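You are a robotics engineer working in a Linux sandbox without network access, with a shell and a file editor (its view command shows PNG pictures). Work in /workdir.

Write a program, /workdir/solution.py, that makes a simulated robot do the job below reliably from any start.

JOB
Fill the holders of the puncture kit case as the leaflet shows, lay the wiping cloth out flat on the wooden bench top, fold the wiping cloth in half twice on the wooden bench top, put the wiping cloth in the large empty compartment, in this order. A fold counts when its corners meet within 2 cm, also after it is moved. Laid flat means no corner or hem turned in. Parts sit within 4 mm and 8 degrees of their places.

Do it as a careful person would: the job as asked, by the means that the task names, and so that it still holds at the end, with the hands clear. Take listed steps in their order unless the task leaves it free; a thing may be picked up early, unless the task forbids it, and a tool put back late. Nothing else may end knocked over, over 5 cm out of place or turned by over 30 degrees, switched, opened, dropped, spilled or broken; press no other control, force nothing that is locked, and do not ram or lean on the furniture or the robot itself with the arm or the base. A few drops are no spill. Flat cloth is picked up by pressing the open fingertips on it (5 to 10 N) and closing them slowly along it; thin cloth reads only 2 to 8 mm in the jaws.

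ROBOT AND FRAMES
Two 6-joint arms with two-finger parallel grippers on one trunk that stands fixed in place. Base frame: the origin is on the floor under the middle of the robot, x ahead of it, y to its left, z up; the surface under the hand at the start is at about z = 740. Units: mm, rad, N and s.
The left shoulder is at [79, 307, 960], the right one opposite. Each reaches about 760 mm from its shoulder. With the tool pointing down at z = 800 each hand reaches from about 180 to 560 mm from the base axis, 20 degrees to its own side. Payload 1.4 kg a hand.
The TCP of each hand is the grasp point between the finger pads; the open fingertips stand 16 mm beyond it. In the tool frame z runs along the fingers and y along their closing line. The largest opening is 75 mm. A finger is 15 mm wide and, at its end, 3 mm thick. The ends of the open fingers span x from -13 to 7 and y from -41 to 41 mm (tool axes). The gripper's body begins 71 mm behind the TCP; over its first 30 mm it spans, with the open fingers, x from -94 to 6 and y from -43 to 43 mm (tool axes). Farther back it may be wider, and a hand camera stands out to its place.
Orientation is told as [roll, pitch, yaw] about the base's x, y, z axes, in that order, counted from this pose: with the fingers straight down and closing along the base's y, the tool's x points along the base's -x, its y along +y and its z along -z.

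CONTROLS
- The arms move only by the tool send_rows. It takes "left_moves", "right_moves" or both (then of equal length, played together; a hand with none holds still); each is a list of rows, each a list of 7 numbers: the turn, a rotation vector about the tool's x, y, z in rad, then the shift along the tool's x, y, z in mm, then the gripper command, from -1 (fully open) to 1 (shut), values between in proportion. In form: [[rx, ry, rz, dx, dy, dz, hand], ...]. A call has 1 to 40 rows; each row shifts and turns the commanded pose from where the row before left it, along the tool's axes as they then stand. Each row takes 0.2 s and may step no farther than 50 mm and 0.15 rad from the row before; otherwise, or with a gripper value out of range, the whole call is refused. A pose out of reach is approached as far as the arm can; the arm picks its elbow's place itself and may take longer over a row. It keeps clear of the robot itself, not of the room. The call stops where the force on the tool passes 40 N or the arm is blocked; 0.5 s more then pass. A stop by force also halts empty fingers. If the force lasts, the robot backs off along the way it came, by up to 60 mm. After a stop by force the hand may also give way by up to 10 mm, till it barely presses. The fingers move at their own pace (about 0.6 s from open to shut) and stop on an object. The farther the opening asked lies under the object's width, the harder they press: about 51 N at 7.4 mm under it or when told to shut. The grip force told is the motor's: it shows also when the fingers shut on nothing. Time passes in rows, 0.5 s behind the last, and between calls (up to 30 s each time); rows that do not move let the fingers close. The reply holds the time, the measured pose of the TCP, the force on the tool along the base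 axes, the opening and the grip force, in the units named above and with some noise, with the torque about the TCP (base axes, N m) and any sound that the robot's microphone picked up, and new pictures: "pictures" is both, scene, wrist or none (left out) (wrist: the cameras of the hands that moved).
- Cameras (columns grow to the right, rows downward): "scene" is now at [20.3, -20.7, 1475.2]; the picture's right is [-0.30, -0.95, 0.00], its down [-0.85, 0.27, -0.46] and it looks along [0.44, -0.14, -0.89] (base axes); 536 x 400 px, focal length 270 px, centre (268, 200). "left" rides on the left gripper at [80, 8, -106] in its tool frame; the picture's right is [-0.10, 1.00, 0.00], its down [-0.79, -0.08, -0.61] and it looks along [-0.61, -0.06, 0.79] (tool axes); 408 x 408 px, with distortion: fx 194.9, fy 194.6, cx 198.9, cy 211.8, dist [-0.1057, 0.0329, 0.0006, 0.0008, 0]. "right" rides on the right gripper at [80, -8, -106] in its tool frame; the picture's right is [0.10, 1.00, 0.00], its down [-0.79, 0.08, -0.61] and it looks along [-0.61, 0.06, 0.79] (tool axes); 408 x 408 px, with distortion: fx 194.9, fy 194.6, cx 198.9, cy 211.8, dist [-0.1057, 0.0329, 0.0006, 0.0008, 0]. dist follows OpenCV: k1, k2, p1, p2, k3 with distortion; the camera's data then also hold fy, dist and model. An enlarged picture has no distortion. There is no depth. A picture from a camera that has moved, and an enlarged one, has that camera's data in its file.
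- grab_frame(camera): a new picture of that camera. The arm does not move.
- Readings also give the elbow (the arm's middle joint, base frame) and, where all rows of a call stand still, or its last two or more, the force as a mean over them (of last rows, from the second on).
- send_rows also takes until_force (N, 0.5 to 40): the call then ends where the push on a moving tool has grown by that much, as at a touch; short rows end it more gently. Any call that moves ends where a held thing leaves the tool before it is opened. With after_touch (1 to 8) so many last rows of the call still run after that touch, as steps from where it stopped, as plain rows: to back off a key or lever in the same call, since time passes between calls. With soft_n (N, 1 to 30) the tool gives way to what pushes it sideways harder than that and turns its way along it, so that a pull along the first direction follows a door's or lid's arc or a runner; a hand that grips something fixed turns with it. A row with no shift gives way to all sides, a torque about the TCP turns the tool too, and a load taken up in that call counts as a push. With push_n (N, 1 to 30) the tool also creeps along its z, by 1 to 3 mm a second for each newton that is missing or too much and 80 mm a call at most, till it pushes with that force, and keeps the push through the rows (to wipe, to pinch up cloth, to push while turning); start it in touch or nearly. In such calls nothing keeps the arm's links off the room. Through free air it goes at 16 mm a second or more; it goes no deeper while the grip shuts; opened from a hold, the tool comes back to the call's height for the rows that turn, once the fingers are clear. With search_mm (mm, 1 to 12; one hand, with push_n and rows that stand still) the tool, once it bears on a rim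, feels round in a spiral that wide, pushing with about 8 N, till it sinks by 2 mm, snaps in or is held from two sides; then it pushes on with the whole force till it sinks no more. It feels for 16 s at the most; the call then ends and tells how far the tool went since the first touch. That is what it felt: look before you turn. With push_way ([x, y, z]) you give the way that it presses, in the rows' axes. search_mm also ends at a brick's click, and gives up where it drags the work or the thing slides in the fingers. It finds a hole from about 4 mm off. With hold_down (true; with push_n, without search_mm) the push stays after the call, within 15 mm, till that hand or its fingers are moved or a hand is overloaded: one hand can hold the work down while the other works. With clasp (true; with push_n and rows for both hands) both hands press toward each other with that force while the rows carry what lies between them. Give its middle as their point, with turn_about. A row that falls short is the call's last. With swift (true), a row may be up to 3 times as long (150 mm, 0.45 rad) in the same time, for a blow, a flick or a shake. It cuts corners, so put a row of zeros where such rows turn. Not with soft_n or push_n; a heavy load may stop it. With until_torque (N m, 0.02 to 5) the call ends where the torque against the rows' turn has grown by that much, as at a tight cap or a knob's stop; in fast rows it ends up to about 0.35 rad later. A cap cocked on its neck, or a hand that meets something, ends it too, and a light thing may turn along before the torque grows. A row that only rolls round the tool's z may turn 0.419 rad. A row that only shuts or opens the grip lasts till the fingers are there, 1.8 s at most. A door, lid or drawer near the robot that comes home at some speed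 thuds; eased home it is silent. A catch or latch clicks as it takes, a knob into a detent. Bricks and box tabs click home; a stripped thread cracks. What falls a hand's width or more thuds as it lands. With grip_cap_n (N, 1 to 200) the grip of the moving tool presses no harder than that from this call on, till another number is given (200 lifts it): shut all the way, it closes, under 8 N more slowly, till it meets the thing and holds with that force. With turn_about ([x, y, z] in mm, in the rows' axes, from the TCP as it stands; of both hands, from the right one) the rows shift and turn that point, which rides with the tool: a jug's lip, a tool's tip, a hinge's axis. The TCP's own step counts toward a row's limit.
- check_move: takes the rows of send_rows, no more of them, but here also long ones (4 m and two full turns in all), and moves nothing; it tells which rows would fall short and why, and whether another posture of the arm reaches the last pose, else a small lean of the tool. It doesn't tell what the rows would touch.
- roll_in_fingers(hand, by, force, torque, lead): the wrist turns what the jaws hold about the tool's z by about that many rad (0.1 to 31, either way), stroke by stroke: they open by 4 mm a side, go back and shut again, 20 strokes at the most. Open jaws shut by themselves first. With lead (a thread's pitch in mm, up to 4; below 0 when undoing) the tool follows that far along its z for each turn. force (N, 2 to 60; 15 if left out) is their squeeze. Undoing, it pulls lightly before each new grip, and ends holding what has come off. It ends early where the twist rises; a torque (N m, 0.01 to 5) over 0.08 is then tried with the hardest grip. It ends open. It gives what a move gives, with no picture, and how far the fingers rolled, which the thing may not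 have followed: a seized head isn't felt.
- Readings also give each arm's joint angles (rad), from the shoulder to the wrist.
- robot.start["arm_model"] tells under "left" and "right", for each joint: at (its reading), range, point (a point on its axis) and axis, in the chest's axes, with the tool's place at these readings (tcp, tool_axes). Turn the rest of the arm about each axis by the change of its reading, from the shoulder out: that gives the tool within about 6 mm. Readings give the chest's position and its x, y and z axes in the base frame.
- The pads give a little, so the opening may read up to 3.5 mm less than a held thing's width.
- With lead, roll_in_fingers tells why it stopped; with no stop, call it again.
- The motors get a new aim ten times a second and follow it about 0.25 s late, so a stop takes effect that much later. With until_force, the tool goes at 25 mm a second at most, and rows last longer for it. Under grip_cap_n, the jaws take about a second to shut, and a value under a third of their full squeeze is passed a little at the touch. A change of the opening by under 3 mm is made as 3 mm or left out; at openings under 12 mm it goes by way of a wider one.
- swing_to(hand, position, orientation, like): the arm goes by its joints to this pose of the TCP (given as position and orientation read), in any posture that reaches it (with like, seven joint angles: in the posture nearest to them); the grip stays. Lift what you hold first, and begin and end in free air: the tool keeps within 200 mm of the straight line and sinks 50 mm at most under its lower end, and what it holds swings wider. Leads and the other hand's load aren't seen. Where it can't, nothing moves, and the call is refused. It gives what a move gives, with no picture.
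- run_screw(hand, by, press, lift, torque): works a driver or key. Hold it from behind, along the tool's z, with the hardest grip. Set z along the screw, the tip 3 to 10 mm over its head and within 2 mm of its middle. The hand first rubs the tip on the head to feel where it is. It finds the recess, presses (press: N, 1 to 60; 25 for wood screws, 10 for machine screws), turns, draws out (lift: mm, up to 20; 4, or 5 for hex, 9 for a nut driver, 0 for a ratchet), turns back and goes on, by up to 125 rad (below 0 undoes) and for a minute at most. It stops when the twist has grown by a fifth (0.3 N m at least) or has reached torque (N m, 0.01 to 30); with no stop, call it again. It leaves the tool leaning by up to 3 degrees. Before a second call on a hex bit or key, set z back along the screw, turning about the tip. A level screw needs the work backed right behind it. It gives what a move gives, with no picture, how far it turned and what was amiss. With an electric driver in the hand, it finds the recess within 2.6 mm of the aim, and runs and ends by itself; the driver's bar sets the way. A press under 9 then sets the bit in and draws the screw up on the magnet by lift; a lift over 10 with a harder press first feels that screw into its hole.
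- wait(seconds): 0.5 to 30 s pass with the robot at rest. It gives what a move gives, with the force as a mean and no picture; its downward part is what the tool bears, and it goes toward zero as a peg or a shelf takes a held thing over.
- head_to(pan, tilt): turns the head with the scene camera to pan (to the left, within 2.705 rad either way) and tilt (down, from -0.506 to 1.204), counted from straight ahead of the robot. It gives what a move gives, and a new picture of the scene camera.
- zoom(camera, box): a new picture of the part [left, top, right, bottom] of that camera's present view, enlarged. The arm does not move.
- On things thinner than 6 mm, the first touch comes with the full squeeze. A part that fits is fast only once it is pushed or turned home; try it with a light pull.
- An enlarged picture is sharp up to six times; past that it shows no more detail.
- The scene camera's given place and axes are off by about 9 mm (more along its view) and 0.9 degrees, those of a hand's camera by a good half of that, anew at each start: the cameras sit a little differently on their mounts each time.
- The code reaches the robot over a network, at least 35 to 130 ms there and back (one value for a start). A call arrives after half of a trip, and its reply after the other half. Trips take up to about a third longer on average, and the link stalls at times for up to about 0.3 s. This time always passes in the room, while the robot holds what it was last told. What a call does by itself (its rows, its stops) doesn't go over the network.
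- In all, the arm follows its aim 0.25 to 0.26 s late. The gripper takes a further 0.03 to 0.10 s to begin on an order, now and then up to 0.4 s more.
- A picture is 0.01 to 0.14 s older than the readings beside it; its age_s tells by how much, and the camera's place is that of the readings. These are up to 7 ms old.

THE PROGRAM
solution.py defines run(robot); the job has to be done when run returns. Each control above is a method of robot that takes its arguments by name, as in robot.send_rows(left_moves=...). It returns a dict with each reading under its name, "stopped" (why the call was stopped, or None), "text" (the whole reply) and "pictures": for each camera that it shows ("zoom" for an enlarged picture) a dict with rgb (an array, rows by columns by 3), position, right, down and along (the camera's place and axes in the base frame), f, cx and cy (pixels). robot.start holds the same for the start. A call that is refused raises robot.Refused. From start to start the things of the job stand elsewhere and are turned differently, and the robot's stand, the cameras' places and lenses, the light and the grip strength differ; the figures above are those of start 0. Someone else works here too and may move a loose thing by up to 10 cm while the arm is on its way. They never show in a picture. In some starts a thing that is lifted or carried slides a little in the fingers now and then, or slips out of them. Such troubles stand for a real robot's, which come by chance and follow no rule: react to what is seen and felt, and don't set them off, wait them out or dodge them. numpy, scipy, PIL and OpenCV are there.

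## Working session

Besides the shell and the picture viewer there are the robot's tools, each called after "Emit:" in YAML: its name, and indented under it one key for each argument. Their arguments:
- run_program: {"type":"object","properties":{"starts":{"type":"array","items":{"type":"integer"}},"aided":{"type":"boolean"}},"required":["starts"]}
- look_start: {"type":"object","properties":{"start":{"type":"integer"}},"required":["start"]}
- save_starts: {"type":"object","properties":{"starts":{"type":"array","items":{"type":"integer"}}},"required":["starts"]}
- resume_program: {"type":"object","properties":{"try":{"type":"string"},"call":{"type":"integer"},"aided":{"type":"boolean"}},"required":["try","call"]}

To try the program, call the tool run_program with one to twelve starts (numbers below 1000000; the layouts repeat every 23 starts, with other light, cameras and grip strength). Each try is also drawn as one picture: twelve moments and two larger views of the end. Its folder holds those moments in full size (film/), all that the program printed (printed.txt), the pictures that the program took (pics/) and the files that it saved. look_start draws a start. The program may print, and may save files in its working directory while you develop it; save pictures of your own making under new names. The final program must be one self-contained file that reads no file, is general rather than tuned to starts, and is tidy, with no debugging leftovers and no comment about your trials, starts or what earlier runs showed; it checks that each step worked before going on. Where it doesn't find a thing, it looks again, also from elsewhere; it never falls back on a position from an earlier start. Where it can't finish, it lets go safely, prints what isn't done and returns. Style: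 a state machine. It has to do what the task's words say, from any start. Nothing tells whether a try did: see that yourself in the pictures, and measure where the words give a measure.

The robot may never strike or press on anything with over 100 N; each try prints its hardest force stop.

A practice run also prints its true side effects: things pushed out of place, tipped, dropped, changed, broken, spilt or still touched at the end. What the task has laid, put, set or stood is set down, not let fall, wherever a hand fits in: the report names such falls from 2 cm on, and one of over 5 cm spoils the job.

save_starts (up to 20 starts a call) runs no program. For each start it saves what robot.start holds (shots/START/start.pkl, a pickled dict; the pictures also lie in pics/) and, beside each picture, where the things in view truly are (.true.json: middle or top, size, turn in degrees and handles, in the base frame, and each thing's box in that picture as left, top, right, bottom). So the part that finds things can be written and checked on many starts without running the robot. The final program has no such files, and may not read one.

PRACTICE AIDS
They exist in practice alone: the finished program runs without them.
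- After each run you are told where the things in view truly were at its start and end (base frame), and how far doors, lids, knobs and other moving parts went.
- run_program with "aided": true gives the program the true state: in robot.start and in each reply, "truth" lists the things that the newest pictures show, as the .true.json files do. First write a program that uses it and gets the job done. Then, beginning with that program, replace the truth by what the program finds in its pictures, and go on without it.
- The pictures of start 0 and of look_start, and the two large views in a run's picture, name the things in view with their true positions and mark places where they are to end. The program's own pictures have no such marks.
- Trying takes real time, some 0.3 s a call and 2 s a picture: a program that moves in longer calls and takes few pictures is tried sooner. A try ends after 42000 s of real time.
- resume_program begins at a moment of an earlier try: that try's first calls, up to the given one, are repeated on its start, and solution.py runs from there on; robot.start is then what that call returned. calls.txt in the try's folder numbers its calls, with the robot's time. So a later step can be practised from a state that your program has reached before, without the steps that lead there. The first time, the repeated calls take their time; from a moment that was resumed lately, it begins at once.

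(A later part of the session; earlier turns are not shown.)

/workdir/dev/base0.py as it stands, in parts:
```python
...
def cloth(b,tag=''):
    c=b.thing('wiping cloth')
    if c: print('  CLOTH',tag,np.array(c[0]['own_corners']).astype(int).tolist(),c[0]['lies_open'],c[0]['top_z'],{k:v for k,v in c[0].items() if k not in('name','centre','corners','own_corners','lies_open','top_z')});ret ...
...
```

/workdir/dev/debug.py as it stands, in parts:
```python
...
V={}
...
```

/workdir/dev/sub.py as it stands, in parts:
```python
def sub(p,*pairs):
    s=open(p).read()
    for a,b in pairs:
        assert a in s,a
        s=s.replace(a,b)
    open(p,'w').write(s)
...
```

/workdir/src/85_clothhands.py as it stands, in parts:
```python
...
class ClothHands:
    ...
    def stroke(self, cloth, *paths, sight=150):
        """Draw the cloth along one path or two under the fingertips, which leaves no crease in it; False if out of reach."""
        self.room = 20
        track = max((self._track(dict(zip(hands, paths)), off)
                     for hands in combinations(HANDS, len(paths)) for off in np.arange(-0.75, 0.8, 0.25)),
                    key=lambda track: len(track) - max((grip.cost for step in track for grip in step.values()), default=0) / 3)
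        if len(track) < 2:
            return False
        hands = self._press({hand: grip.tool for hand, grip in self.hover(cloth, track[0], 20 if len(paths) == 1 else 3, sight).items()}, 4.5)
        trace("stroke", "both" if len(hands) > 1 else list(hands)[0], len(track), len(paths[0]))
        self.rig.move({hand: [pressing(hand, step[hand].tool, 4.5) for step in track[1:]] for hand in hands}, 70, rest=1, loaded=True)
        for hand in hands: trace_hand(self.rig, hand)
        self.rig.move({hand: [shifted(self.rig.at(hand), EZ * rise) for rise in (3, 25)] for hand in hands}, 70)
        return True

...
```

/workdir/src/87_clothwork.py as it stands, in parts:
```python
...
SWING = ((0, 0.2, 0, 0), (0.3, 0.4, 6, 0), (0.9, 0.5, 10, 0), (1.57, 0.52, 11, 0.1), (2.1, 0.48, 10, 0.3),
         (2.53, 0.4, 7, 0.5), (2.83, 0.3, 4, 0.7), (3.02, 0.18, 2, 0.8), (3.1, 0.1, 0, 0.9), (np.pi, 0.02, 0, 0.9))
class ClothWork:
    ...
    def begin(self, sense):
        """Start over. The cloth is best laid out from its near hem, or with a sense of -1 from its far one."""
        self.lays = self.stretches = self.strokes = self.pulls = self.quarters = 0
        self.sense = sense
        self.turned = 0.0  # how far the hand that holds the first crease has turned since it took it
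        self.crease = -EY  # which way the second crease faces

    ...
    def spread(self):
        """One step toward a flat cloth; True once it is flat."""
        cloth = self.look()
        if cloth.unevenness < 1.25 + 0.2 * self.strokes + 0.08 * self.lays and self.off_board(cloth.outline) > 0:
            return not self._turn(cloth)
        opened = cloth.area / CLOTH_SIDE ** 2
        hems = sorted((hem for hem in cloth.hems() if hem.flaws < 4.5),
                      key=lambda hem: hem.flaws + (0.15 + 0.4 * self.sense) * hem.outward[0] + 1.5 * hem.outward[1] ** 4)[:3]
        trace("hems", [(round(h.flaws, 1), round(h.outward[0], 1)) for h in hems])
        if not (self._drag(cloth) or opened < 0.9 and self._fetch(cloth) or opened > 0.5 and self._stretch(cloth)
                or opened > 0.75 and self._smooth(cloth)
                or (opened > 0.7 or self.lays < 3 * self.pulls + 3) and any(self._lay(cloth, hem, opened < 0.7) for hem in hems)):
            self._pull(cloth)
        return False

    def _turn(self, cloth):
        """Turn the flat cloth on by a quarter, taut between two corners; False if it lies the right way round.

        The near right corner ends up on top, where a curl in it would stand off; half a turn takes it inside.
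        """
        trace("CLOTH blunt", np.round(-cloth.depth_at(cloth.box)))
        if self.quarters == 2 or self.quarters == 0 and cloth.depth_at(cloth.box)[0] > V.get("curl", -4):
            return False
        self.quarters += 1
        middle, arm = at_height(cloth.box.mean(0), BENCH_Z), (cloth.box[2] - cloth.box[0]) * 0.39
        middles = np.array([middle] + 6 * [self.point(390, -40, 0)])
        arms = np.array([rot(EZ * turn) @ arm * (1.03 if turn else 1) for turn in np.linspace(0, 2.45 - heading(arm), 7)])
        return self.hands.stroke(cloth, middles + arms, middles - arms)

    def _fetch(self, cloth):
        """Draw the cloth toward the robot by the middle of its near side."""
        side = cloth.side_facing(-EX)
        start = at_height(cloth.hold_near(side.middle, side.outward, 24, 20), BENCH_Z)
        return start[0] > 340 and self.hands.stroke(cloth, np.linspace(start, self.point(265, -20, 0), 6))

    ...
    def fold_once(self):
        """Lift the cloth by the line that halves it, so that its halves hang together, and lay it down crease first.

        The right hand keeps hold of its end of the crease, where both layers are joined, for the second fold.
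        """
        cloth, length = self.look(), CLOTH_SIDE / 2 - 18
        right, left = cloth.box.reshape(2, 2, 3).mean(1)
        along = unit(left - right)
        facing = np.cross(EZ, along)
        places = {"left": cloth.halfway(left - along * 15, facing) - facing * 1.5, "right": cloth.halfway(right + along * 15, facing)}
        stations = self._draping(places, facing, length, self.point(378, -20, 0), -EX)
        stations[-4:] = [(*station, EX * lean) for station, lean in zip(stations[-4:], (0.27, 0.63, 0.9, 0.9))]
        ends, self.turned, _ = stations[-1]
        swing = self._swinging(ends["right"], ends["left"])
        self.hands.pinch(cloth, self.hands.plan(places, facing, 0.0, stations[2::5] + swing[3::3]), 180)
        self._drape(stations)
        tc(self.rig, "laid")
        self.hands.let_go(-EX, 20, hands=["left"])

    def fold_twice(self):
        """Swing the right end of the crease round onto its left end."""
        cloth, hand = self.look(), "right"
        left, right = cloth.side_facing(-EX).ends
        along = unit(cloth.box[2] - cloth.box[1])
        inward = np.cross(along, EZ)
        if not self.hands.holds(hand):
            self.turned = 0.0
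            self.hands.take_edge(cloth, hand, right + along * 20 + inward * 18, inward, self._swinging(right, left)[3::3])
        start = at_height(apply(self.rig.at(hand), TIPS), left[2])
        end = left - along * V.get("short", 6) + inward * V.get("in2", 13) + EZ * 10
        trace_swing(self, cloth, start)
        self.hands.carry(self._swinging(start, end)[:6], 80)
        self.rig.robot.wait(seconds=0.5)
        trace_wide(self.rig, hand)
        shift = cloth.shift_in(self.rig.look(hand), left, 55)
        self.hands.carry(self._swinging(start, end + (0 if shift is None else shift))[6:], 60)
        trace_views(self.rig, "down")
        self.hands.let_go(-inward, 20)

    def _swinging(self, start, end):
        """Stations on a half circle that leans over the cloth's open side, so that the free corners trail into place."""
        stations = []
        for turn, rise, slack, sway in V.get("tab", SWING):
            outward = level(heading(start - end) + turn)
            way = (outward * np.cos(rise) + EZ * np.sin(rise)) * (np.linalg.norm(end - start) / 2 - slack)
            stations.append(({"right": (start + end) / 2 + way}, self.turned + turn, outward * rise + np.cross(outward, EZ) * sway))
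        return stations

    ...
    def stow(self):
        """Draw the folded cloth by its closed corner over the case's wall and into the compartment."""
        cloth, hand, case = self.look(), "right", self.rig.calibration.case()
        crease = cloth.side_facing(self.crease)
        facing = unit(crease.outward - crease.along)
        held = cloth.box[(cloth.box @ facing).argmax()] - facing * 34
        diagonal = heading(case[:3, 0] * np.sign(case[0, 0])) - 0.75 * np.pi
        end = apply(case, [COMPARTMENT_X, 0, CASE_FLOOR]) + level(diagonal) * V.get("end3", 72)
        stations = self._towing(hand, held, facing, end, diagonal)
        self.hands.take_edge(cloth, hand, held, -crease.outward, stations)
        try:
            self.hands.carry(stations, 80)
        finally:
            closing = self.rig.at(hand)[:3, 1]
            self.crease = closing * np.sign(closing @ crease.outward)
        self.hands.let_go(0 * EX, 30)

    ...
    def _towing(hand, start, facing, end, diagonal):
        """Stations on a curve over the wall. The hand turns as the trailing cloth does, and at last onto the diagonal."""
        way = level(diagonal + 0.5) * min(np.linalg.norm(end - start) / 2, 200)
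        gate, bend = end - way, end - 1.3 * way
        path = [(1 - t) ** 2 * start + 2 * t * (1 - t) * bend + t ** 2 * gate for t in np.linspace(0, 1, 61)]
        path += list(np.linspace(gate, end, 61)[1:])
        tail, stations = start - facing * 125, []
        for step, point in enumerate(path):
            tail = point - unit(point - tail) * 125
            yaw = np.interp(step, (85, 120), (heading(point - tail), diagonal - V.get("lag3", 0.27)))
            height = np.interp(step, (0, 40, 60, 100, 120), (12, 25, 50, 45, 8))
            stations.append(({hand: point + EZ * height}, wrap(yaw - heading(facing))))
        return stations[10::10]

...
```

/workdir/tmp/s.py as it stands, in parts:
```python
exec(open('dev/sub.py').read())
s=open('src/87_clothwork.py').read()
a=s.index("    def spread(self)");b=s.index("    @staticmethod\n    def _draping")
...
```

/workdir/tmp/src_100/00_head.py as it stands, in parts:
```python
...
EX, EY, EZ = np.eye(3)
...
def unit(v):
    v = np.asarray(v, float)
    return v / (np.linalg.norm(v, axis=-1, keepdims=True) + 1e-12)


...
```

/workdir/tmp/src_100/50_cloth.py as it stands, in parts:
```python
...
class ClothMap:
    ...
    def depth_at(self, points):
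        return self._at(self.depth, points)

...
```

View /workdir/tmp/m.png

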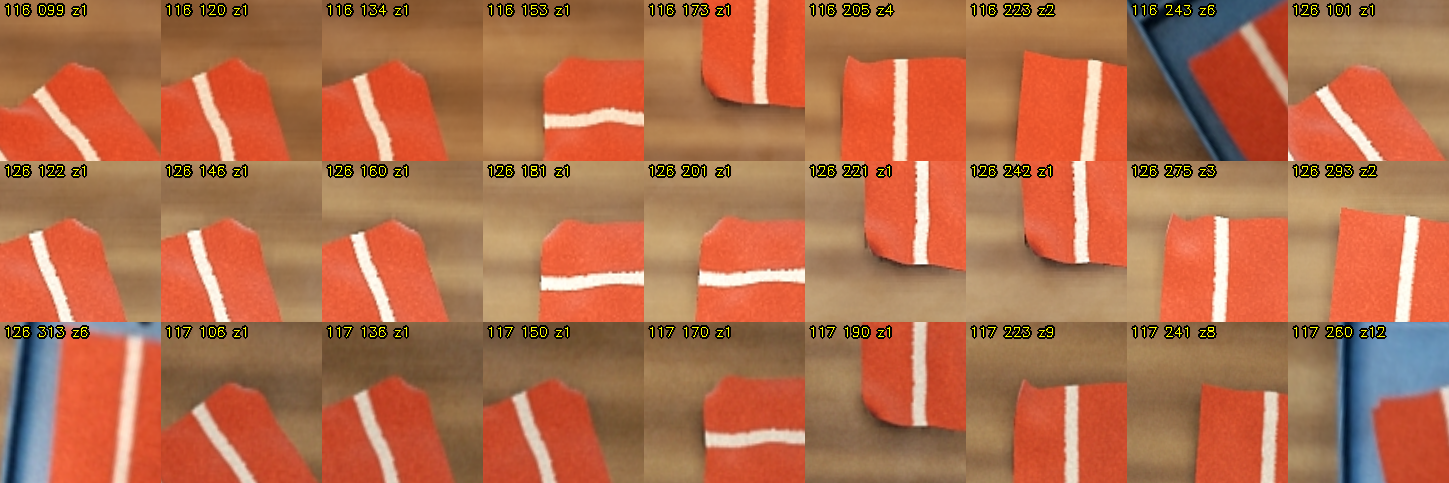

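```bash
cd /workdir && cp -r src tmp/src_102 && cp tmp/src_100/85_clothhands.py src/ && cat > tmp/ed.py <<'E'
exec(open('/workdir/dev/sub.py').read())
s=open('src/87_clothwork.py').read();a=s.index('    def _turn(');b=s.index('    def _fetch(');open('src/87_clothwork.py','w').write(s[:a]+s[b:])
sub('src/87_clothwork.py',("return not self._turn(cloth)","return True"),(" = self.quarters = 0"," = 0"),
("""        self.turned = 0.0  # how""","""        self.curl = 0.0  # how much length the corner that comes to lie on top has lost to a curl
        self.turned = 0.0  # how"""),
("""        along = unit(left - right)
        facing = np.cross(EZ, along)
""","""        along = unit(left - right)
        facing = np.cross(EZ, along)
        self.curl = np.interp(-cloth.depth_at(cloth.box)[0], (2.5, 6), (0, 8))
"""),
('''along * V.get("short", 6) + inward * V.get("in2", 13)''','along * (6 - self.curl) + inward * 13'),
('V.get("tab", SWING)','SWING'),('V.get("end3", 72)','72'),('V.get("lag3", 0.27)','0.27'))
E
python3 tmp/ed.py; cat src/83_filler.py
```

```text
class Filler:
    """Finds the parts and seats them in their holders."""
    SQUEEZE, LOOSE, PRESS = 25.0, 12.0, 2.8

    def __init__(self, rig, bench):
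        self.rig, self.bench, self.layout = rig, bench, Layout(rig.calibration)
        self.seated = set()  # of (kind, number of the holder)
        self.attempts = Counter()
        self.doubted = []  # parts that were seen but could not be picked
        self.holder = self.part = self.grasp = None

    # Looking

    def survey(self):
        """Measure the case, the parts, the board and the cloth with the scene camera."""
        rig, layout = self.rig, self.layout
        rig.park(*HANDS)
        self.bench.check_case()
        covered = spot_cloth(rig.turn_head(*HEAD_POSES[0]))
        layout.cloth = np.zeros((0, 3)) if covered is None else covered
        case = layout.case()[:3, 3]
        views = [rig.zoom_on([370, case[1] + aside, BENCH_Z], 215) for aside in (330, 20)] + [self.bench.view_holders()]
        layout.parts = self._parts_in(views)
        loose = [part.place for part in layout.parts if outside(layout.case(), CASE_HALF, part.place) > 0]
        near = np.mean(loose or [[320, case[1] + 280, 0]], 0) if layout.board is None else layout.board[:3, 3]
        board = spot_board(views[0], near)
        if board is not None:
            moved = layout.board is None or np.linalg.norm(board[:3, 3] - near) > 6
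            layout.board = board
            if moved:
                layout.parts = self._parts_in(views)
        if layout.board is None:
            raise Setback("the parts board was not found")
        seen = self._see_case(views[2], layout.case())
        self.seated = {holder for holder in self.seated if self._sits(views[2], seen, holder, 4.2) is True}
        trace("survey", [(p.kind.name[-3:], int(p.place[0]), int(p.place[1]), round(p.score, 2)) for p in layout.parts], board is None)

    def _parts_in(self, views, known=()):
        parts = []
        for kind in KINDS:
            own = [part for part in known if part.kind is kind]
            for part in sorted((p for view in views for p in self.layout.find(view, kind)), key=lambda p: -p.score):
                if all(np.linalg.norm(apply(p.pose, p.kind.cloud) - part.place, axis=1).min() > 0.35 * kind.width
                       for p in own + parts):
                    own.append(part)
            parts += sorted(own, key=lambda p: self._doubts(p) - p.score)[:len(kind.seats)]
        return parts

    def _doubts(self, part):
        return sum(p.kind is part.kind and np.linalg.norm(p.place - part.place) < 15 for p in self.doubted)

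    def _part_in(self, holder):
        seat = self.layout.seat(*holder)[:3, 3]
        return next((p for p in self.layout.parts if p.kind is holder[0] and np.linalg.norm(p.place - seat) < 16), None)

    def _sits(self, view, case, holder, limit):
        """Whether a part appears level and within so many mm of its seat; None if it cannot be made out."""
        kind, number = holder
        seat = case @ kind.seats[number]
        found = self.layout.find(view, kind, seat, 0.25 if holder in self.seated else 0.07)
        trace_fit("check", view, kind, found[0].pose if found else seat)
        if not found:
            trace("CHECK", kind.name, limit, "unseen", true_part(kind, number))
            return None
        T = found[0].pose
        moves = apply(turned_about(seat, -kind.turn_onto(T, seat), seat[:3, 3]), kind.corners) - apply(seat, kind.corners)
        sight = unit(seat[:3, 3] - view.pose[:3, 3])
        shift, sway = (np.linalg.norm(np.cross(m, sight), axis=-1).max() for m in (T[:3, 3] - seat[:3, 3], moves))
        trace("CHECK", kind.name, limit, found[0].score, shift, sway, true_part(kind, number))
        if kind is KEY:  # its dark side can pass for a part of its top
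            shift *= 0.65
        if self.attempts[holder] < 3:
            sway *= {LEVER: 2.2, KEY: 1.6}.get(kind, 1)
        return bool(max(shift, sway) < limit)

    def _other_views(self):
        """Views of what the deck hides from the scene camera, and of the rest of the bench."""
        rig, y = self.rig, self.layout.board[1, 3]
        for aside in (70, -70, 210, -210):
            hand = "left" if y + aside > -30 else "right"
            rig.park(other(hand))
            rig.jaws[hand] = 75.0
            rig.travel(hand, tool_pose([275, y + aside, 850], 0.0, -0.35), rest=1)
            yield rig.look(hand)
        rig.park(*HANDS)
        for pan, tilt in HEAD_POSES:
            wide = rig.turn_head(pan, tilt)
            for corner in product((0, 0.275, 0.55), (0.1, 0.35)):
                yield rig.zoom("scene", np.r_[corner, np.add(corner, 0.45)] * np.tile(wide.size, 2))

    def empty(self):
        return [(kind, k) for kind in KINDS for k in range(len(kind.seats)) if (kind, k) not in self.seated]

    def choose(self):
        """Take on the next empty holder and a part for it; False if all are filled."""
        empty = self.empty()
        if not empty:
            return False
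        kind, views = empty[0][0], self._other_views()
        for looks, view in enumerate(chain([None], views)):
            if view is not None:
                self.layout.parts = self._parts_in([view], self.layout.parts)
            placed = [self._part_in(holder) for holder in self.seated]
            free = [part for part in self.layout.parts if part.kind is kind and part not in placed]
            sure = [part for part in free if part.score > kind.doubtful and not self._doubts(part)]
            if sure and (looks >= 2 or self.seated or len(self.layout.parts) == len(empty)) or free and looks >= 4:
                break
        if not free:
            raise Setback(f"no {kind.name} was found")
        pairs = product([holder for holder in empty if holder[0] is kind], sure or free)
        self.holder, self.part = min(pairs, key=lambda pair: self._awkwardness(*pair) + 4 * self._doubts(pair[1]))
        return True

    def _awkwardness(self, holder, part):
        if self._part_in(holder):
            return -1 if self._part_in(holder) is part else 9
        return np.linalg.norm(part.kind.turn_onto(part.pose, self.layout.seat(*holder)))

    def _planner(self):
        return Planner(self.rig, self.layout, self.part, self.layout.seat(*self.holder), self.holds())

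    def _in_sight(self, hand, T):
        """A pose of a hand, moved ahead until the deck is out of its camera's way."""
        for _ in range(2):
            T = self.rig.leaned(hand, self.rig.off_deck(hand, shifted(T, EX * max(190 - apply(T, CAMERA)[0], 0))), 0.05)
        return T

    def _look_at_part(self, hand, T):
        """Measure the part anew from about this pose of a hand."""
        rig, part = self.rig, self.part
        T = self._in_sight(hand, T)
        while hand_clearance(T, 75.0, self.layout.clutter()) < 10:
            T = self._in_sight(hand, rig.raised(hand, T, T[2, 3] + 5))
        rig.park(other(hand))
        rig.jaws[hand] = 75.0
        rig.travel(hand, T, 835.0, rest=1)
        view = rig.zoom_on(apply(part.pose, part.kind.corners), 28, hand)
        found = self.layout.find(view, part.kind, part.pose)
        trace_fit("look", view, part.kind, found[0].pose if found else part.pose)
        least = part.kind.doubtful - 0.08 * (self._doubts(part) - 1)
        if not found or found[0].score < least + 0.1 * (np.linalg.norm(found[0].place - part.place) > 20):
            raise Setback(f"the {part.kind.name} is not where it was seen")
        trace("look", part.kind.name, found[0].score, found[0].place - part.place, part.kind.turn_onto(found[0].pose, part.pose), np.linalg.norm(part.kind.lean(found[0].pose)))
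        part.pose = found[0].pose
        return unit(part.place - view.pose[:3, 3])

    def _look_from_aside(self):
        """A lever shows only from the side which end is its tip."""
        part = self.part
        for _ in range(2):
            options = []
            for hand, yaw, tilt in product(HANDS, np.radians(np.arange(0, 360, 20)), (0.15, 0.3, 0.45, 0.6)):
                T = self._in_sight(hand, tool_pose(part.place, yaw, tilt) @ pose(UPRIGHT, [-12, 0, -65]))
                profile = abs(unit(part.place - apply(T, CAMERA)) @ part.pose[:3, 1])
                options.append((tilt - 4 * min(profile, 0.6) + 10 * max(0.25 - self.rig.margin(hand, T, 10), 0), hand, T))
            if abs(self._look_at_part(*min(options, key=by_first)[1:]) @ part.pose[:3, 1]) > 0.35:
                return

    # Picking

    def pick(self):
        """Grip the chosen part, lift it and see how it is held."""
        rig, part, grasp = self.rig, self.part, None
        self.doubted.append(copy(part))
        if part.kind is LEVER:
            self._look_from_aside()
        for _ in range(4):
            before, grasp = grasp, self._best_grasp(grasp)
            if before and before.hand == grasp.hand and self._change(before, grasp) < 1:
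                break
            self._look_at_part(grasp.hand, shifted(grasp.tool, EZ * 35))
        hand, tool, width = grasp.hand, grasp.tool, np.ptp(apply(grasp.hold, part.kind.corners)[:, 1])
        trace("GRASP", part.kind.name, hand, grasp.cost, "yaw", heading(-tool[:3, 0]), "tilt", -tool[2, 0], "sway", tool[2, 1])
        rig.jaws[hand] = width + np.clip(hand_clearance(tool, width, self.layout.clutter(part)), 7, 14)
        rig.go({hand: [rig.raised(hand, tool, rig.at(hand)[2, 3])]}, 80, rest=1)
        rig.go({hand: [rig.above(hand, tool, 25)]}, 80, rest=1)
        rig.ease(hand, shifted(tool, EZ * 5), 2.0, 12.0)
        rig.ease(hand, tool, 0.7, 3.0)
        rig.set_jaws(hand, 0.0, loaded=True, grip_cap_n=self.SQUEEZE)
        hold = inverse(rig.at(hand)) @ tool @ grasp.hold
        hold[1, 3] = 0
        if abs(hold[2, 1]) < 0.1:
            hold = turned_about(hold, turn_between(hold[:3, 1], EY * np.sign(hold[1, 1])), hold[:3, 3])
        self.grasp = grasp._replace(hold=hold)
        trace("gripped", rig.width(hand), width, rig.at(hand)[:3, 3] - tool[:3, 3])
        if not min(width, part.kind.width) - 6 < rig.width(hand) < width + 3.5:
            raise Setback(f"the {part.kind.name} was not gripped")
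        self.doubted.pop()
        lifted = rig.above(hand, tool, 25)
        rig.go({hand: [lifted]}, 70)
        if apply(lifted, CAMERA)[0] < 185:
            self._carry(self._in_sight(hand, shifted(lifted, EZ * 25)), 0)

    @staticmethod
    def _change(before, grasp):
        return np.linalg.norm(step_between(before.tool, grasp.tool) / ([0.45] * 3 + [20] * 3))

    def _best_grasp(self, before):
        """The best grasp, with a liking for the one chosen before."""
        grasps = self._planner().first_grasps()
        if not grasps:
            raise Setback(f"there is no way to grip the {self.part.kind.name}")
        if before:
            grasps.sort(key=lambda g: g.cost + 0.5 * min(self._change(before, g) + 2 * (g.hand != before.hand), 2))
        return grasps[0]

    def holds(self):
        return self.grasp is not None and self.rig.width(self.grasp.hand) > 6

    def _see_hold(self, margin=20):
        """Measure how the part sits in the fingers; gives the view."""
        rig, kind, (_, hand, _, hold) = self.rig, self.part.kind, self.grasp
        if not self.holds():
            raise Setback(f"the {kind.name} slipped from the fingers")
        tool = rig.at(hand)
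        view = rig.zoom_on(apply(tool @ hold, kind.corners), margin, hand)
        to_part = np.kron(np.eye(2), hold[:3, :3].T)
        info = to_part @ spread_info([0.012, 0.012, 0.02], [1.2, 0.6, 0.8]) @ to_part.T
        fits = [fit_part(view, kind, tool @ hold, info, CLOSE[1:]), (tool @ hold, kind.doubtful + 0.05)]
        for turn, along, out in product((0, -0.35, 0.35), (0, -9, 9), (0, 7)):
            slid = tool @ shifted(turned_about(hold, EY * turn, TIPS), [along, 0, out])
            T, score = fit_part(view, kind, slid, info / 60, CLOSE)
            fits.append((T, score - 0.12))
            if fits[0][1] > kind.doubtful + 0.12:
                break
        T, score = max(fits, key=itemgetter(1))
        trace("hold", score, fits[0][1], (inverse(tool) @ T)[:3, 3] - hold[:3, 3], np.linalg.norm(kind.turn_onto(T, tool @ hold)) * 57, rig.width(hand))
        trace_fit("hold", view, kind, T)
        self.grasp = self.grasp._replace(hold=inverse(tool) @ T)
        return view

    # Placing

    def _carry(self, tool, rise):
        """Bring the part so many mm over a pose of the hand, no higher than what lies on the way demands."""
        rig, (_, hand, _, hold) = self.rig, self.grasp
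        target = rig.above(hand, tool, rise)
        things = np.r_[self.layout.clutter(self.part), self.layout.walls()]
        tree, load, start = cKDTree(things), apply(hold, self.part.kind.cloud), rig.at(hand)
        for height in np.arange(BENCH_Z + 50, BENCH_Z + 140, 10):
            ends = [rig.raised(hand, T, height) for T in (start, target)]
            path = ends[:1] + rig.route(hand, ends[1], 0.0, ends[0])
            passed = [stepped(a, step_between(a, b) * share) for a, b in zip(path, path[1:]) for share in np.arange(8) / 7]
            if all(min(hand_clearance(T, rig.width(hand), things), tree.query(apply(T, load))[0].min()) > 12 for T in passed):
                break
        rig.go({hand: path + [target]}, 120, rest=1)

    def place(self):
        """Seat the held part, or else set it down where it can be gripped better."""
        self._see_hold()
        planner = self._planner()
        seating = planner.seating(self.grasp)
        ways = planner.detours([self.grasp._replace(cost=0)]) if seating.cost > 3 else []
        trace("PLACE", seating.cost, ways and ways[0][0])
        if ways and ways[0][0] < 1.5 * seating.cost:
            self._carry(ways[0][2].tool, 25)
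            self._set_down(ways[0][2].tool)
        elif np.isfinite(seating.cost):
            self._carry(seating.tool, 30)
            self._seat(seating.tool)
        else:
            raise Setback(f"the {self.part.kind.name} cannot be placed as it is held")

    def _set_down(self, tool):
        hand = self.grasp.hand
        self.rig.move({hand: [shifted(tool, EZ * 5), pressing(hand, tool, 2.0)]}, 40, loaded=True)
        self._release(12.0)

    def _release(self, play):
        rig, hand = self.rig, self.grasp.hand
        here = rig.at(hand)
        rig.move({hand: [here]}, 40, loaded=True)
        rig.work_jaws(max(rig.width(hand), self.part.kind.width) + play, {hand: here})
        self.grasp = None
        rig.move({hand: [rig.above(hand, here, rise) for rise in (15, 35)]}, 70, rest=1)

    def put_back(self):
        """Set down whatever part is held, where it was taken."""
        if self.holds():
            if np.linalg.norm(self.rig.at(self.grasp.hand)[:2, 3] - self.grasp.tool[:2, 3]) > 10:
                self._carry(self.grasp.tool, 25)
            self._set_down(self.grasp.tool)
        elif self.grasp is not None:
            self._release(12.0)

    def _without_parts(self, view):
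        view = copy(view)
        view.clear = view.clear.copy()
        view.hide([apply(part.pose, part.kind.corners) for part in self.layout.parts], 2)
        return view

    def _see_case(self, view, guess):
        """The case's pose in a close view."""
        view = self._without_parts(view)
        T, _, share = fit_case_widely(view, guess, 0.015, enough=0.6)
        trace("case", share, step_between(guess, T) * [57, 57, 57, 1, 1, 1], level=2)
        trace_case(view, T)
        return T if share > 0.3 else guess

    def _aim(self, case):
        """The case's pose as the hand's camera shows it, and the pose of the hand that seats the part."""
        view, (kind, number) = self._see_hold(45), self.holder
        tool = self.rig.at(self.grasp.hand)
        T = self.part.pose = tool @ self.grasp.hold
        case = self._see_case(view, case)
        seat = case @ kind.seats[number]
        axis = 2 if kind.is_round else 0
        return case, shifted(turned_about(tool, turn_between(T[:3, axis], seat[:3, axis]), T[:3, 3]), seat[:3, 3] - T[:3, 3])

    def _seat(self, target):
        rig, hand, (kind, number) = self.rig, self.grasp.hand, self.holder
        known = self.layout.case()
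        self.part.pose = rig.at(hand) @ self.grasp.hold
        view = self._without_parts(rig.look(hand))
        case = self.bench.sight_case(hand, view, least=0.35)
        if case is None:
            rig.calibration.move_case(known)
            case = self.bench.sight_case(hand, view, 0.06, 0.5)
        if case is None or np.linalg.norm((case @ inverse(known) @ target - target)[:3, 3]) > 25:
            raise Setback("the case is not where it was seen")
        target = case @ inverse(known) @ target
        for vigour in (2.4, 3.2):
            rig.move({hand: [shifted(target, EZ * 13)]}, 60, rest=1)
            case, target = self._aim(case)
            entry = shifted(target, -2 * (kind is CARTRIDGE) * case[:3, 0])  # a round end finds its own way in
            rig.ease(hand, shifted(entry, EZ * 3), 0.5, 2.0)
            trace_seat(self, "over", case, target)
            rig.move({hand: [pressing(hand, entry, self.PRESS)]}, 30, rest=1, loaded=True)
            trace("SEAT", kind.name, int(vigour), rig.at(hand)[:3, 3] - target[:3, 3])
            trace_seat(self, "pressed", case, target)
            self._jiggle(hand, entry, vigour, -case[:3, 0])
            trace("SEARCHED", rig.at(hand)[:3, 3] - target[:3, 3])
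            trace_seat(self, "stirred", case, target)
            off = rig.at(hand)[:3, 3] - target[:3, 3]
            if off[2] < 2.5 and np.linalg.norm(off[:2]) < 3.8:
                break
        self._release(6.0)
        rig.calibration.unsettle_case()
        self.attempts[self.holder] += 1
        self.part.pose = case @ kind.seats[number]
        view = self._look_back(hand, target)
        limit = min(3.1 + 0.4 * self.attempts[self.holder], 4.2)
        if off[2] > 5.5 or self._sits(view, self._see_case(view, case), self.holder, limit) is False:
            raise Setback(f"the {kind.name} does not sit in its holder")
        self.seated.add(self.holder)

    def _jiggle(self, hand, tool, force, rearward):
        """Press the part down and work it to and fro, so that it slips off a holder's wall into its seat."""
        across = level(heading(tool[:3, 1]))
        along = np.cross(EZ, across) * np.sign(np.cross(EZ, across) @ rearward)
        path = []
        for step in range(1, 37):
            swell = force * min(0.6 + step / 40, 1, (36 - step) / 6)
            aside = swell * (along * np.sin(step * np.pi / 8) + 0.4 * across * np.sin(step * 1.3))
            turn = 0.015 * swell * (EZ * np.sin(step) + across * np.sin(step * 1.7))
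            T = turned_about(pressing(hand, tool, self.PRESS, aside), turn, apply(tool, TIPS))
            path.append(self.rig.off_deck(hand, T, self.rig.width(hand), 5))
        squeeze = self.LOOSE if self.part.kind is LEVER else self.SQUEEZE  # a lever has to pivot in the fingers
        self.rig.move({hand: path}, 60, rest=1, loaded=True, grip_cap_n=squeeze)

    def _look_back(self, hand, tool):
        """A view of the part that was let go at this pose of the hand."""
        rig = self.rig
        above = rig.raised(hand, tool, tool[2, 3] + 50 + 15 * (self.part.kind is GLUE))
        ahead = self._in_sight(hand, shifted(above, unit(above[:3, 0] * [-1, -1, 0]) * 35))
        rig.go({hand: [ahead if rig.margin(hand, ahead) > 0.05 else self._in_sight(hand, above)]})
        rig.set_jaws(hand, 75.0, 2)
        return rig.zoom_on(apply(self.part.pose, self.part.kind.corners), 45, hand)
```

```bash
cd /workdir && grep -v "^  ~" runs/100_start101/printed.txt | awk -F'[][ ]' '$2>=362 && $2<=575' | grep -v "sight\|STATE" | cut -c1-150 | head -70
```

```text
[375 589s] SETBACK the spoke key is not where it was seen
[382 595s] CHECK gas cartridge 4.2 0.83 0.54 0.31 ([1, 0, 0], 9, 0)
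[382 595s] CHECK patch tin 4.2 1.13 0.97 0.28 ([0, 0, 0], 0, -31)
[382 595s] CHECK gas cartridge 4.2 0.84 0.99 0.25 ([1, 0, 0], 117, 180)
[382 595s] CHECK tyre lever 4.2 1.22 1.16 0.97 ([2, -1, 0], 0, 0)
[382 595s] CHECK tyre lever 4.2 1.23 0.63 0.75 ([0, 0, 0], 0, 0)
[382 595s] survey [('ver', 325, -214, 0.98), ('ver', 337, -257, 0.98), ('dge', 349, -302, 0.68), ('dge', 360, -347, 0.67), ('tin', 238, -244, 0.92), (
[384 607s] SETBACK the spoke key is not where it was seen
[391 612s] CHECK gas cartridge 4.2 0.81 0.58 0.32 ([1, 0, 0], 9, 0)
[391 612s] CHECK patch tin 4.2 1.13 0.96 0.29 ([0, 0, 0], 0, -31)
[391 612s] CHECK gas cartridge 4.2 0.84 0.98 0.26 ([1, 0, 0], 117, 180)
[391 612s] CHECK tyre lever 4.2 1.22 1.16 1.01 ([2, -1, 0], 0, 0)
[391 612s] CHECK tyre lever 4.2 1.23 0.62 0.74 ([0, 0, 0], 0, 0)
[391 612s] survey [('ver', 325, -214, 0.98), ('ver', 337, -257, 0.98), ('dge', 349, -302, 0.66), ('dge', 360, -347, 0.66), ('tin', 238, -244, 0.92), (
[405 658s] SETBACK the spoke key is not where it was seen
[412 664s] CHECK gas cartridge 4.2 0.81 0.56 0.32 ([1, 0, 0], 9, 0)
[412 664s] CHECK patch tin 4.2 1.13 0.98 0.27 ([0, 0, 0], 0, -31)
[412 664s] CHECK gas cartridge 4.2 0.84 0.97 0.25 ([1, 0, 0], 117, 180)
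[412 664s] CHECK tyre lever 4.2 1.22 1.16 0.98 ([2, -1, 0], 0, 0)
[412 664s] CHECK tyre lever 4.2 1.22 0.62 0.75 ([0, 0, 0], 0, 0)
[412 664s] survey [('ver', 337, -257, 0.98), ('ver', 325, -214, 0.98), ('dge', 359, -347, 0.68), ('dge', 349, -302, 0.67), ('tin', 238, -244, 0.92), (
[423 699s] SETBACK there is no way to grip the spoke key
[430 710s] CHECK gas cartridge 4.2 0.83 0.53 0.32 ([1, 0, 0], 9, 0)
[430 710s] CHECK patch tin 4.2 1.13 0.97 0.27 ([0, 0, 0], 0, -31)
[430 710s] CHECK gas cartridge 4.2 0.84 0.98 0.27 ([1, 0, 0], 117, 180)
[430 710s] CHECK tyre lever 4.2 1.22 1.16 0.99 ([2, -1, 0], 0, 0)
[430 710s] CHECK tyre lever 4.2 1.23 0.65 0.74 ([0, 0, 0], 0, 0)
[430 710s] survey [('ver', 337, -257, 0.98), ('ver', 325, -214, 0.98), ('dge', 349, -302, 0.68), ('dge', 360, -347, 0.68), ('tin', 238, -244, 0.92), (
[443 750s] SETBACK the spoke key is not where it was seen
[450 755s] CHECK gas cartridge 4.2 0.84 0.54 0.3 ([1, 0, 0], 9, 0)
[450 755s] CHECK patch tin 4.2 1.13 1.0 0.28 ([0, 0, 0], 0, -31)
[450 755s] CHECK gas cartridge 4.2 0.85 1.0 0.28 ([1, 0, 0], 117, 180)
[450 755s] CHECK tyre lever 4.2 1.22 1.17 0.98 ([2, -1, 0], 0, 0)
[450 755s] CHECK tyre lever 4.2 1.23 0.66 0.74 ([0, 0, 0], 0, 0)
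[450 755s] survey [('ver', 337, -257, 0.98), ('ver', 325, -213, 0.98), ('dge', 360, -347, 0.67), ('dge', 349, -302, 0.66), ('tin', 238, -244, 0.92), (
[463 795s] SETBACK the spoke key is not where it was seen
[470 799s] CHECK gas cartridge 4.2 0.82 0.55 0.33 ([1, 0, 0], 9, 0)
[470 799s] CHECK patch tin 4.2 1.13 0.98 0.27 ([0, 0, 0], 0, -31)
[470 799s] CHECK gas cartridge 4.2 0.84 0.98 0.28 ([1, 0, 0], 117, 180)
[470 799s] CHECK tyre lever 4.2 1.22 1.16 0.98 ([2, -1, 0], 0, 0)
[470 799s] CHECK tyre lever 4.2 1.23 0.63 0.74 ([0, 0, 0], 0, 0)
[470 799s] survey [('ver', 325, -214, 0.98), ('ver', 337, -257, 0.98), ('dge', 360, -347, 0.68), ('dge', 349, -302, 0.66), ('tin', 238, -244, 0.92), (
[500 860s] SETBACK the spoke key is not where it was seen
[507 865s] CHECK gas cartridge 4.2 0.87 0.48 0.36 ([1, 0, 0], 9, 0)
[507 865s] CHECK patch tin 4.2 1.13 0.97 0.28 ([0, 0, 0], 0, -31)
[507 865s] CHECK gas cartridge 4.2 0.84 0.96 0.21 ([1, 0, 0], 117, 180)
[507 865s] CHECK tyre lever 4.2 1.22 1.22 0.91 ([2, -1, 0], 0, 0)
[507 865s] CHECK tyre lever 4.2 1.23 0.58 0.76 ([0, 0, 0], 0, 0)
[507 865s] survey [('ver', 323, -213, 0.98), ('ver', 335, -257, 0.98), ('dge', 358, -347, 0.7), ('dge', 347, -302, 0.67), ('tin', 236, -244, 0.92), ('
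[509 881s] SETBACK the spoke key is not where it was seen
[516 886s] CHECK gas cartridge 4.2 0.84 0.5 0.39 ([1, 0, 0], 9, 0)
[516 886s] CHECK patch tin 4.2 1.13 0.97 0.27 ([0, 0, 0], 0, -31)
[516 886s] CHECK gas cartridge 4.2 0.86 0.97 0.22 ([1, 0, 0], 117, 180)
[516 886s] CHECK tyre lever 4.2 1.22 1.21 0.92 ([2, -1, 0], 0, 0)
[516 886s] CHECK tyre lever 4.2 1.23 0.58 0.77 ([0, 0, 0], 0, 0)
[516 886s] survey [('ver', 323, -213, 0.98), ('ver', 335, -257, 0.98), ('dge', 358, -347, 0.68), ('dge', 347, -302, 0.67), ('tin', 236, -244, 0.92), (
[527 923s] SETBACK there is no way to grip the spoke key
[534 934s] CHECK gas cartridge 4.2 0.87 0.49 0.24 ([1, 0, 0], 9, 0)
[534 934s] CHECK patch tin 4.2 1.13 0.97 0.25 ([0, 0, 0], 0, -31)
[534 934s] CHECK gas cartridge 4.2 0.84 0.97 0.19 ([1, 0, 0], 117, 180)
[534 934s] CHECK tyre lever 4.2 1.22 1.21 0.91 ([2, -1, 0], 0, 0)
[534 934s] CHECK tyre lever 4.2 1.23 0.56 0.76 ([0, 0, 0], 0, 0)
[534 934s] survey [('ver', 323, -213, 0.98), ('ver', 336, -257, 0.98), ('dge', 358, -347, 0.7), ('dge', 347, -302, 0.67), ('tin', 236, -244, 0.92), ('
[547 975s] look spoke key 0.57 [-4.71  4.64 -1.34] [ 0.01 -0.39  0.  ] 0.39
[550 979s] look spoke key 0.69 [ 0.38 -3.06  4.8 ] [-0.  -0.1  0. ] 0.48
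[550 979s] GRASP spoke key right 4.7 yaw 0.26 tilt -0.0 sway 0.12
[558 992s] gripped 31.3 31.8 [-2.55 -0.2  -4.73]
[561 994s] hold 0.73 0.73 [1.4  0.17 0.28] 0.13 31.3
[561 994s] PLACE inf 4.08
[573 1009s] CHECK gas cartridge 4.2 0.86 0.53 0.32 ([1, 0, 0], 9, 0)
```

```bash
cd /workdir && grep "survey \[" runs/100_start101/printed.txt | sed "s/ .*survey.*\(('key'[^)]*)\).*/ \1/" | cut -c1-40 | tr '\n' ' '; cat src/55_layout.py; sed -n '/^def spot_parts/,/^def /p' src/40_parts.py | head -60; grep -n "^KEY" -A4 src/40_parts.py; python3 dev/fits.py 260 6 $(ls runs/100_start101/*_look.pkl | awk -F/ '$3>="0370" && $3<"0560"')
```

```text
[45 ('key', 458, -43, 0.45) [96 ('key', 296, -363, 0.43) [157 ('key', 458, -44, 0.45) [197 ('key', 418, -171, 0.47) [243 ('key', 297, -364, 0.47) [267 ('key', 295, -363, 0.42) [314 ('key', 297, -364, 0.44) [361 544s] survey [('ver', 325, -214, 0. [382 ('key', 296, -363, 0.46) [391 612s] survey [('ver', 325, -214, 0. [412 664s] survey [('ver', 337, -257, 0. [430 ('key', 297, -363, 0.42) [450 755s] survey [('ver', 337, -257, 0. [470 799s] survey [('ver', 325, -214, 0. [507 ('key', 540, -275, 0.5) [516 ('key', 456, -44, 0.44) [534 ('key', 456, -44, 0.43) [573 ('key', 291, -126, 0.72) [621 ('key', 254, -310, 0.84) [647 ('key', 254, -310, 0.83) [697 ('key', 254, -310, 0.83) [885 ('key', 249, -313, 0.66) 

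# ----------------------------------------------------------------------------- what lies where

class Part:
    def __init__(self, kind, T, score=1.0):
        self.kind, self.pose, self.score = kind, T, score

    @property
    def place(self):
        return self.pose[:3, 3]


class Layout:
    """The things on the bench, as far as they have been seen."""

    def __init__(self, calibration):
        self.case = calibration.case
        self.board, self.parts, self.cloth = None, [], np.zeros((0, 3))

    def ground(self, points):
        """The height of the bench, the board or the case's floor under points."""
        heights = BENCH_Z + CASE_FLOOR * (outside(self.case(), CASE_HALF, points) < 0)
        if self.board is None:
            return heights
        return np.where(outside(self.board, BOARD_HALF, points) < 0, BOARD_TOP, heights)

    def on_pegs(self, points):
        """Whether any point is on the pegs between which the board holds cartridges."""
        return cKDTree(apply(self.board, BOARD_PEGS)[:, :2]).query(points[:, :2])[0].min() < 5

    def walls(self):
        return apply(self.case(), CASE_TOPS)

    def clutter(self, but=None):
        """Points on the loose things."""
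        return np.concatenate([self.cloth[::4] + EZ * 12] + [apply(p.pose, p.kind.cloud) for p in self.parts if p is not but])

    def is_flat_under(self, kind, T):
        if self.board is None or cKDTree(self.walls()[:, :2]).query(apply(T, kind.cloud)[:, :2])[0].min() < 5:
            return False
        return self.ground(T[:3, 3] + circle(12, 0, 8)).min() >= self.ground(apply(T, kind.cloud)).max()

    def find(self, view, kind, expected=None, favour=0.07):
        """The parts of a kind that a view shows, the clearest first; or only those near an expected pose, which is favoured."""
        found = []
        for pixel in blobs(view, kind, BENCH_Z + 18):
            spots = np.array([view.on_level(pixel, BENCH_Z + height) for height in (18, 55 if kind is GLUE else 18)])
            if 140 < spots[0, 0] < 720 and (expected is None or np.linalg.norm(spots - expected[:3, 3], axis=1).min() < 35):
                fits = [part for T in guesses(view, kind, pixel, self.ground) for part in self._fit(view, kind, T)]
                found += sorted(fits, key=lambda part: part.score)[-1:]
        if expected is not None:
            found += self._fit(view, kind, expected, favour)
        trace("fits", kind.name, np.array([p.score for p in found]), level=2)
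        found = sorted((part for part in found if part.score > 0.42), key=lambda part: -part.score)
        return [part for k, part in enumerate(found)
                if all(np.linalg.norm(part.place - p.place) > 0.9 * kind.width for p in found[:k])]

    def _fit(self, view, kind, T, favour=0.0):
        """Fits from a guess; the farther one leans, the less it is believed."""
        slant, rolls = 0.08 if kind is CARTRIDGE else 0.03, (0,)
        if not self.is_flat_under(kind, T):
            slant, rolls = 0.45, (0,) if kind.is_round or favour else (0, -0.6, 0.6)
        info, reaches = resting_info(T, slant, 5 + 10 * slant), CLOSE if favour else WIDE
        fits = [fit_part(view, kind, T @ pose(rot(EX * roll), 0), info, reaches) for roll in rolls]
        return [Part(kind, S, score * (1 + favour - 0.1 * np.linalg.norm(kind.lean(S)))) for S, score in fits]

    def seat(self, kind, number):
        return self.case() @ kind.seats[number]
98:KEY = Kind("spoke key", [lathed("grey", (-8, 15.9), (8, 15.9))],
99-           [UPRIGHT, LYING], [(RING_X, RINGS[1][0])], [(0, 0, 0)], -0.5)
100-GLUE = Kind("glue bottle",
101-            [lathed("orange", (-19.5, 13.2), (2, 13.2)), lathed("orange", (14.4, 7.8), (26, 7.8)),
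102-             lathed("pale", (-26, 12), (-25, 13), (-19.5, 13)), lathed("pale", (2, 13), (7.8, 13), (14.4, 6.6))],
```

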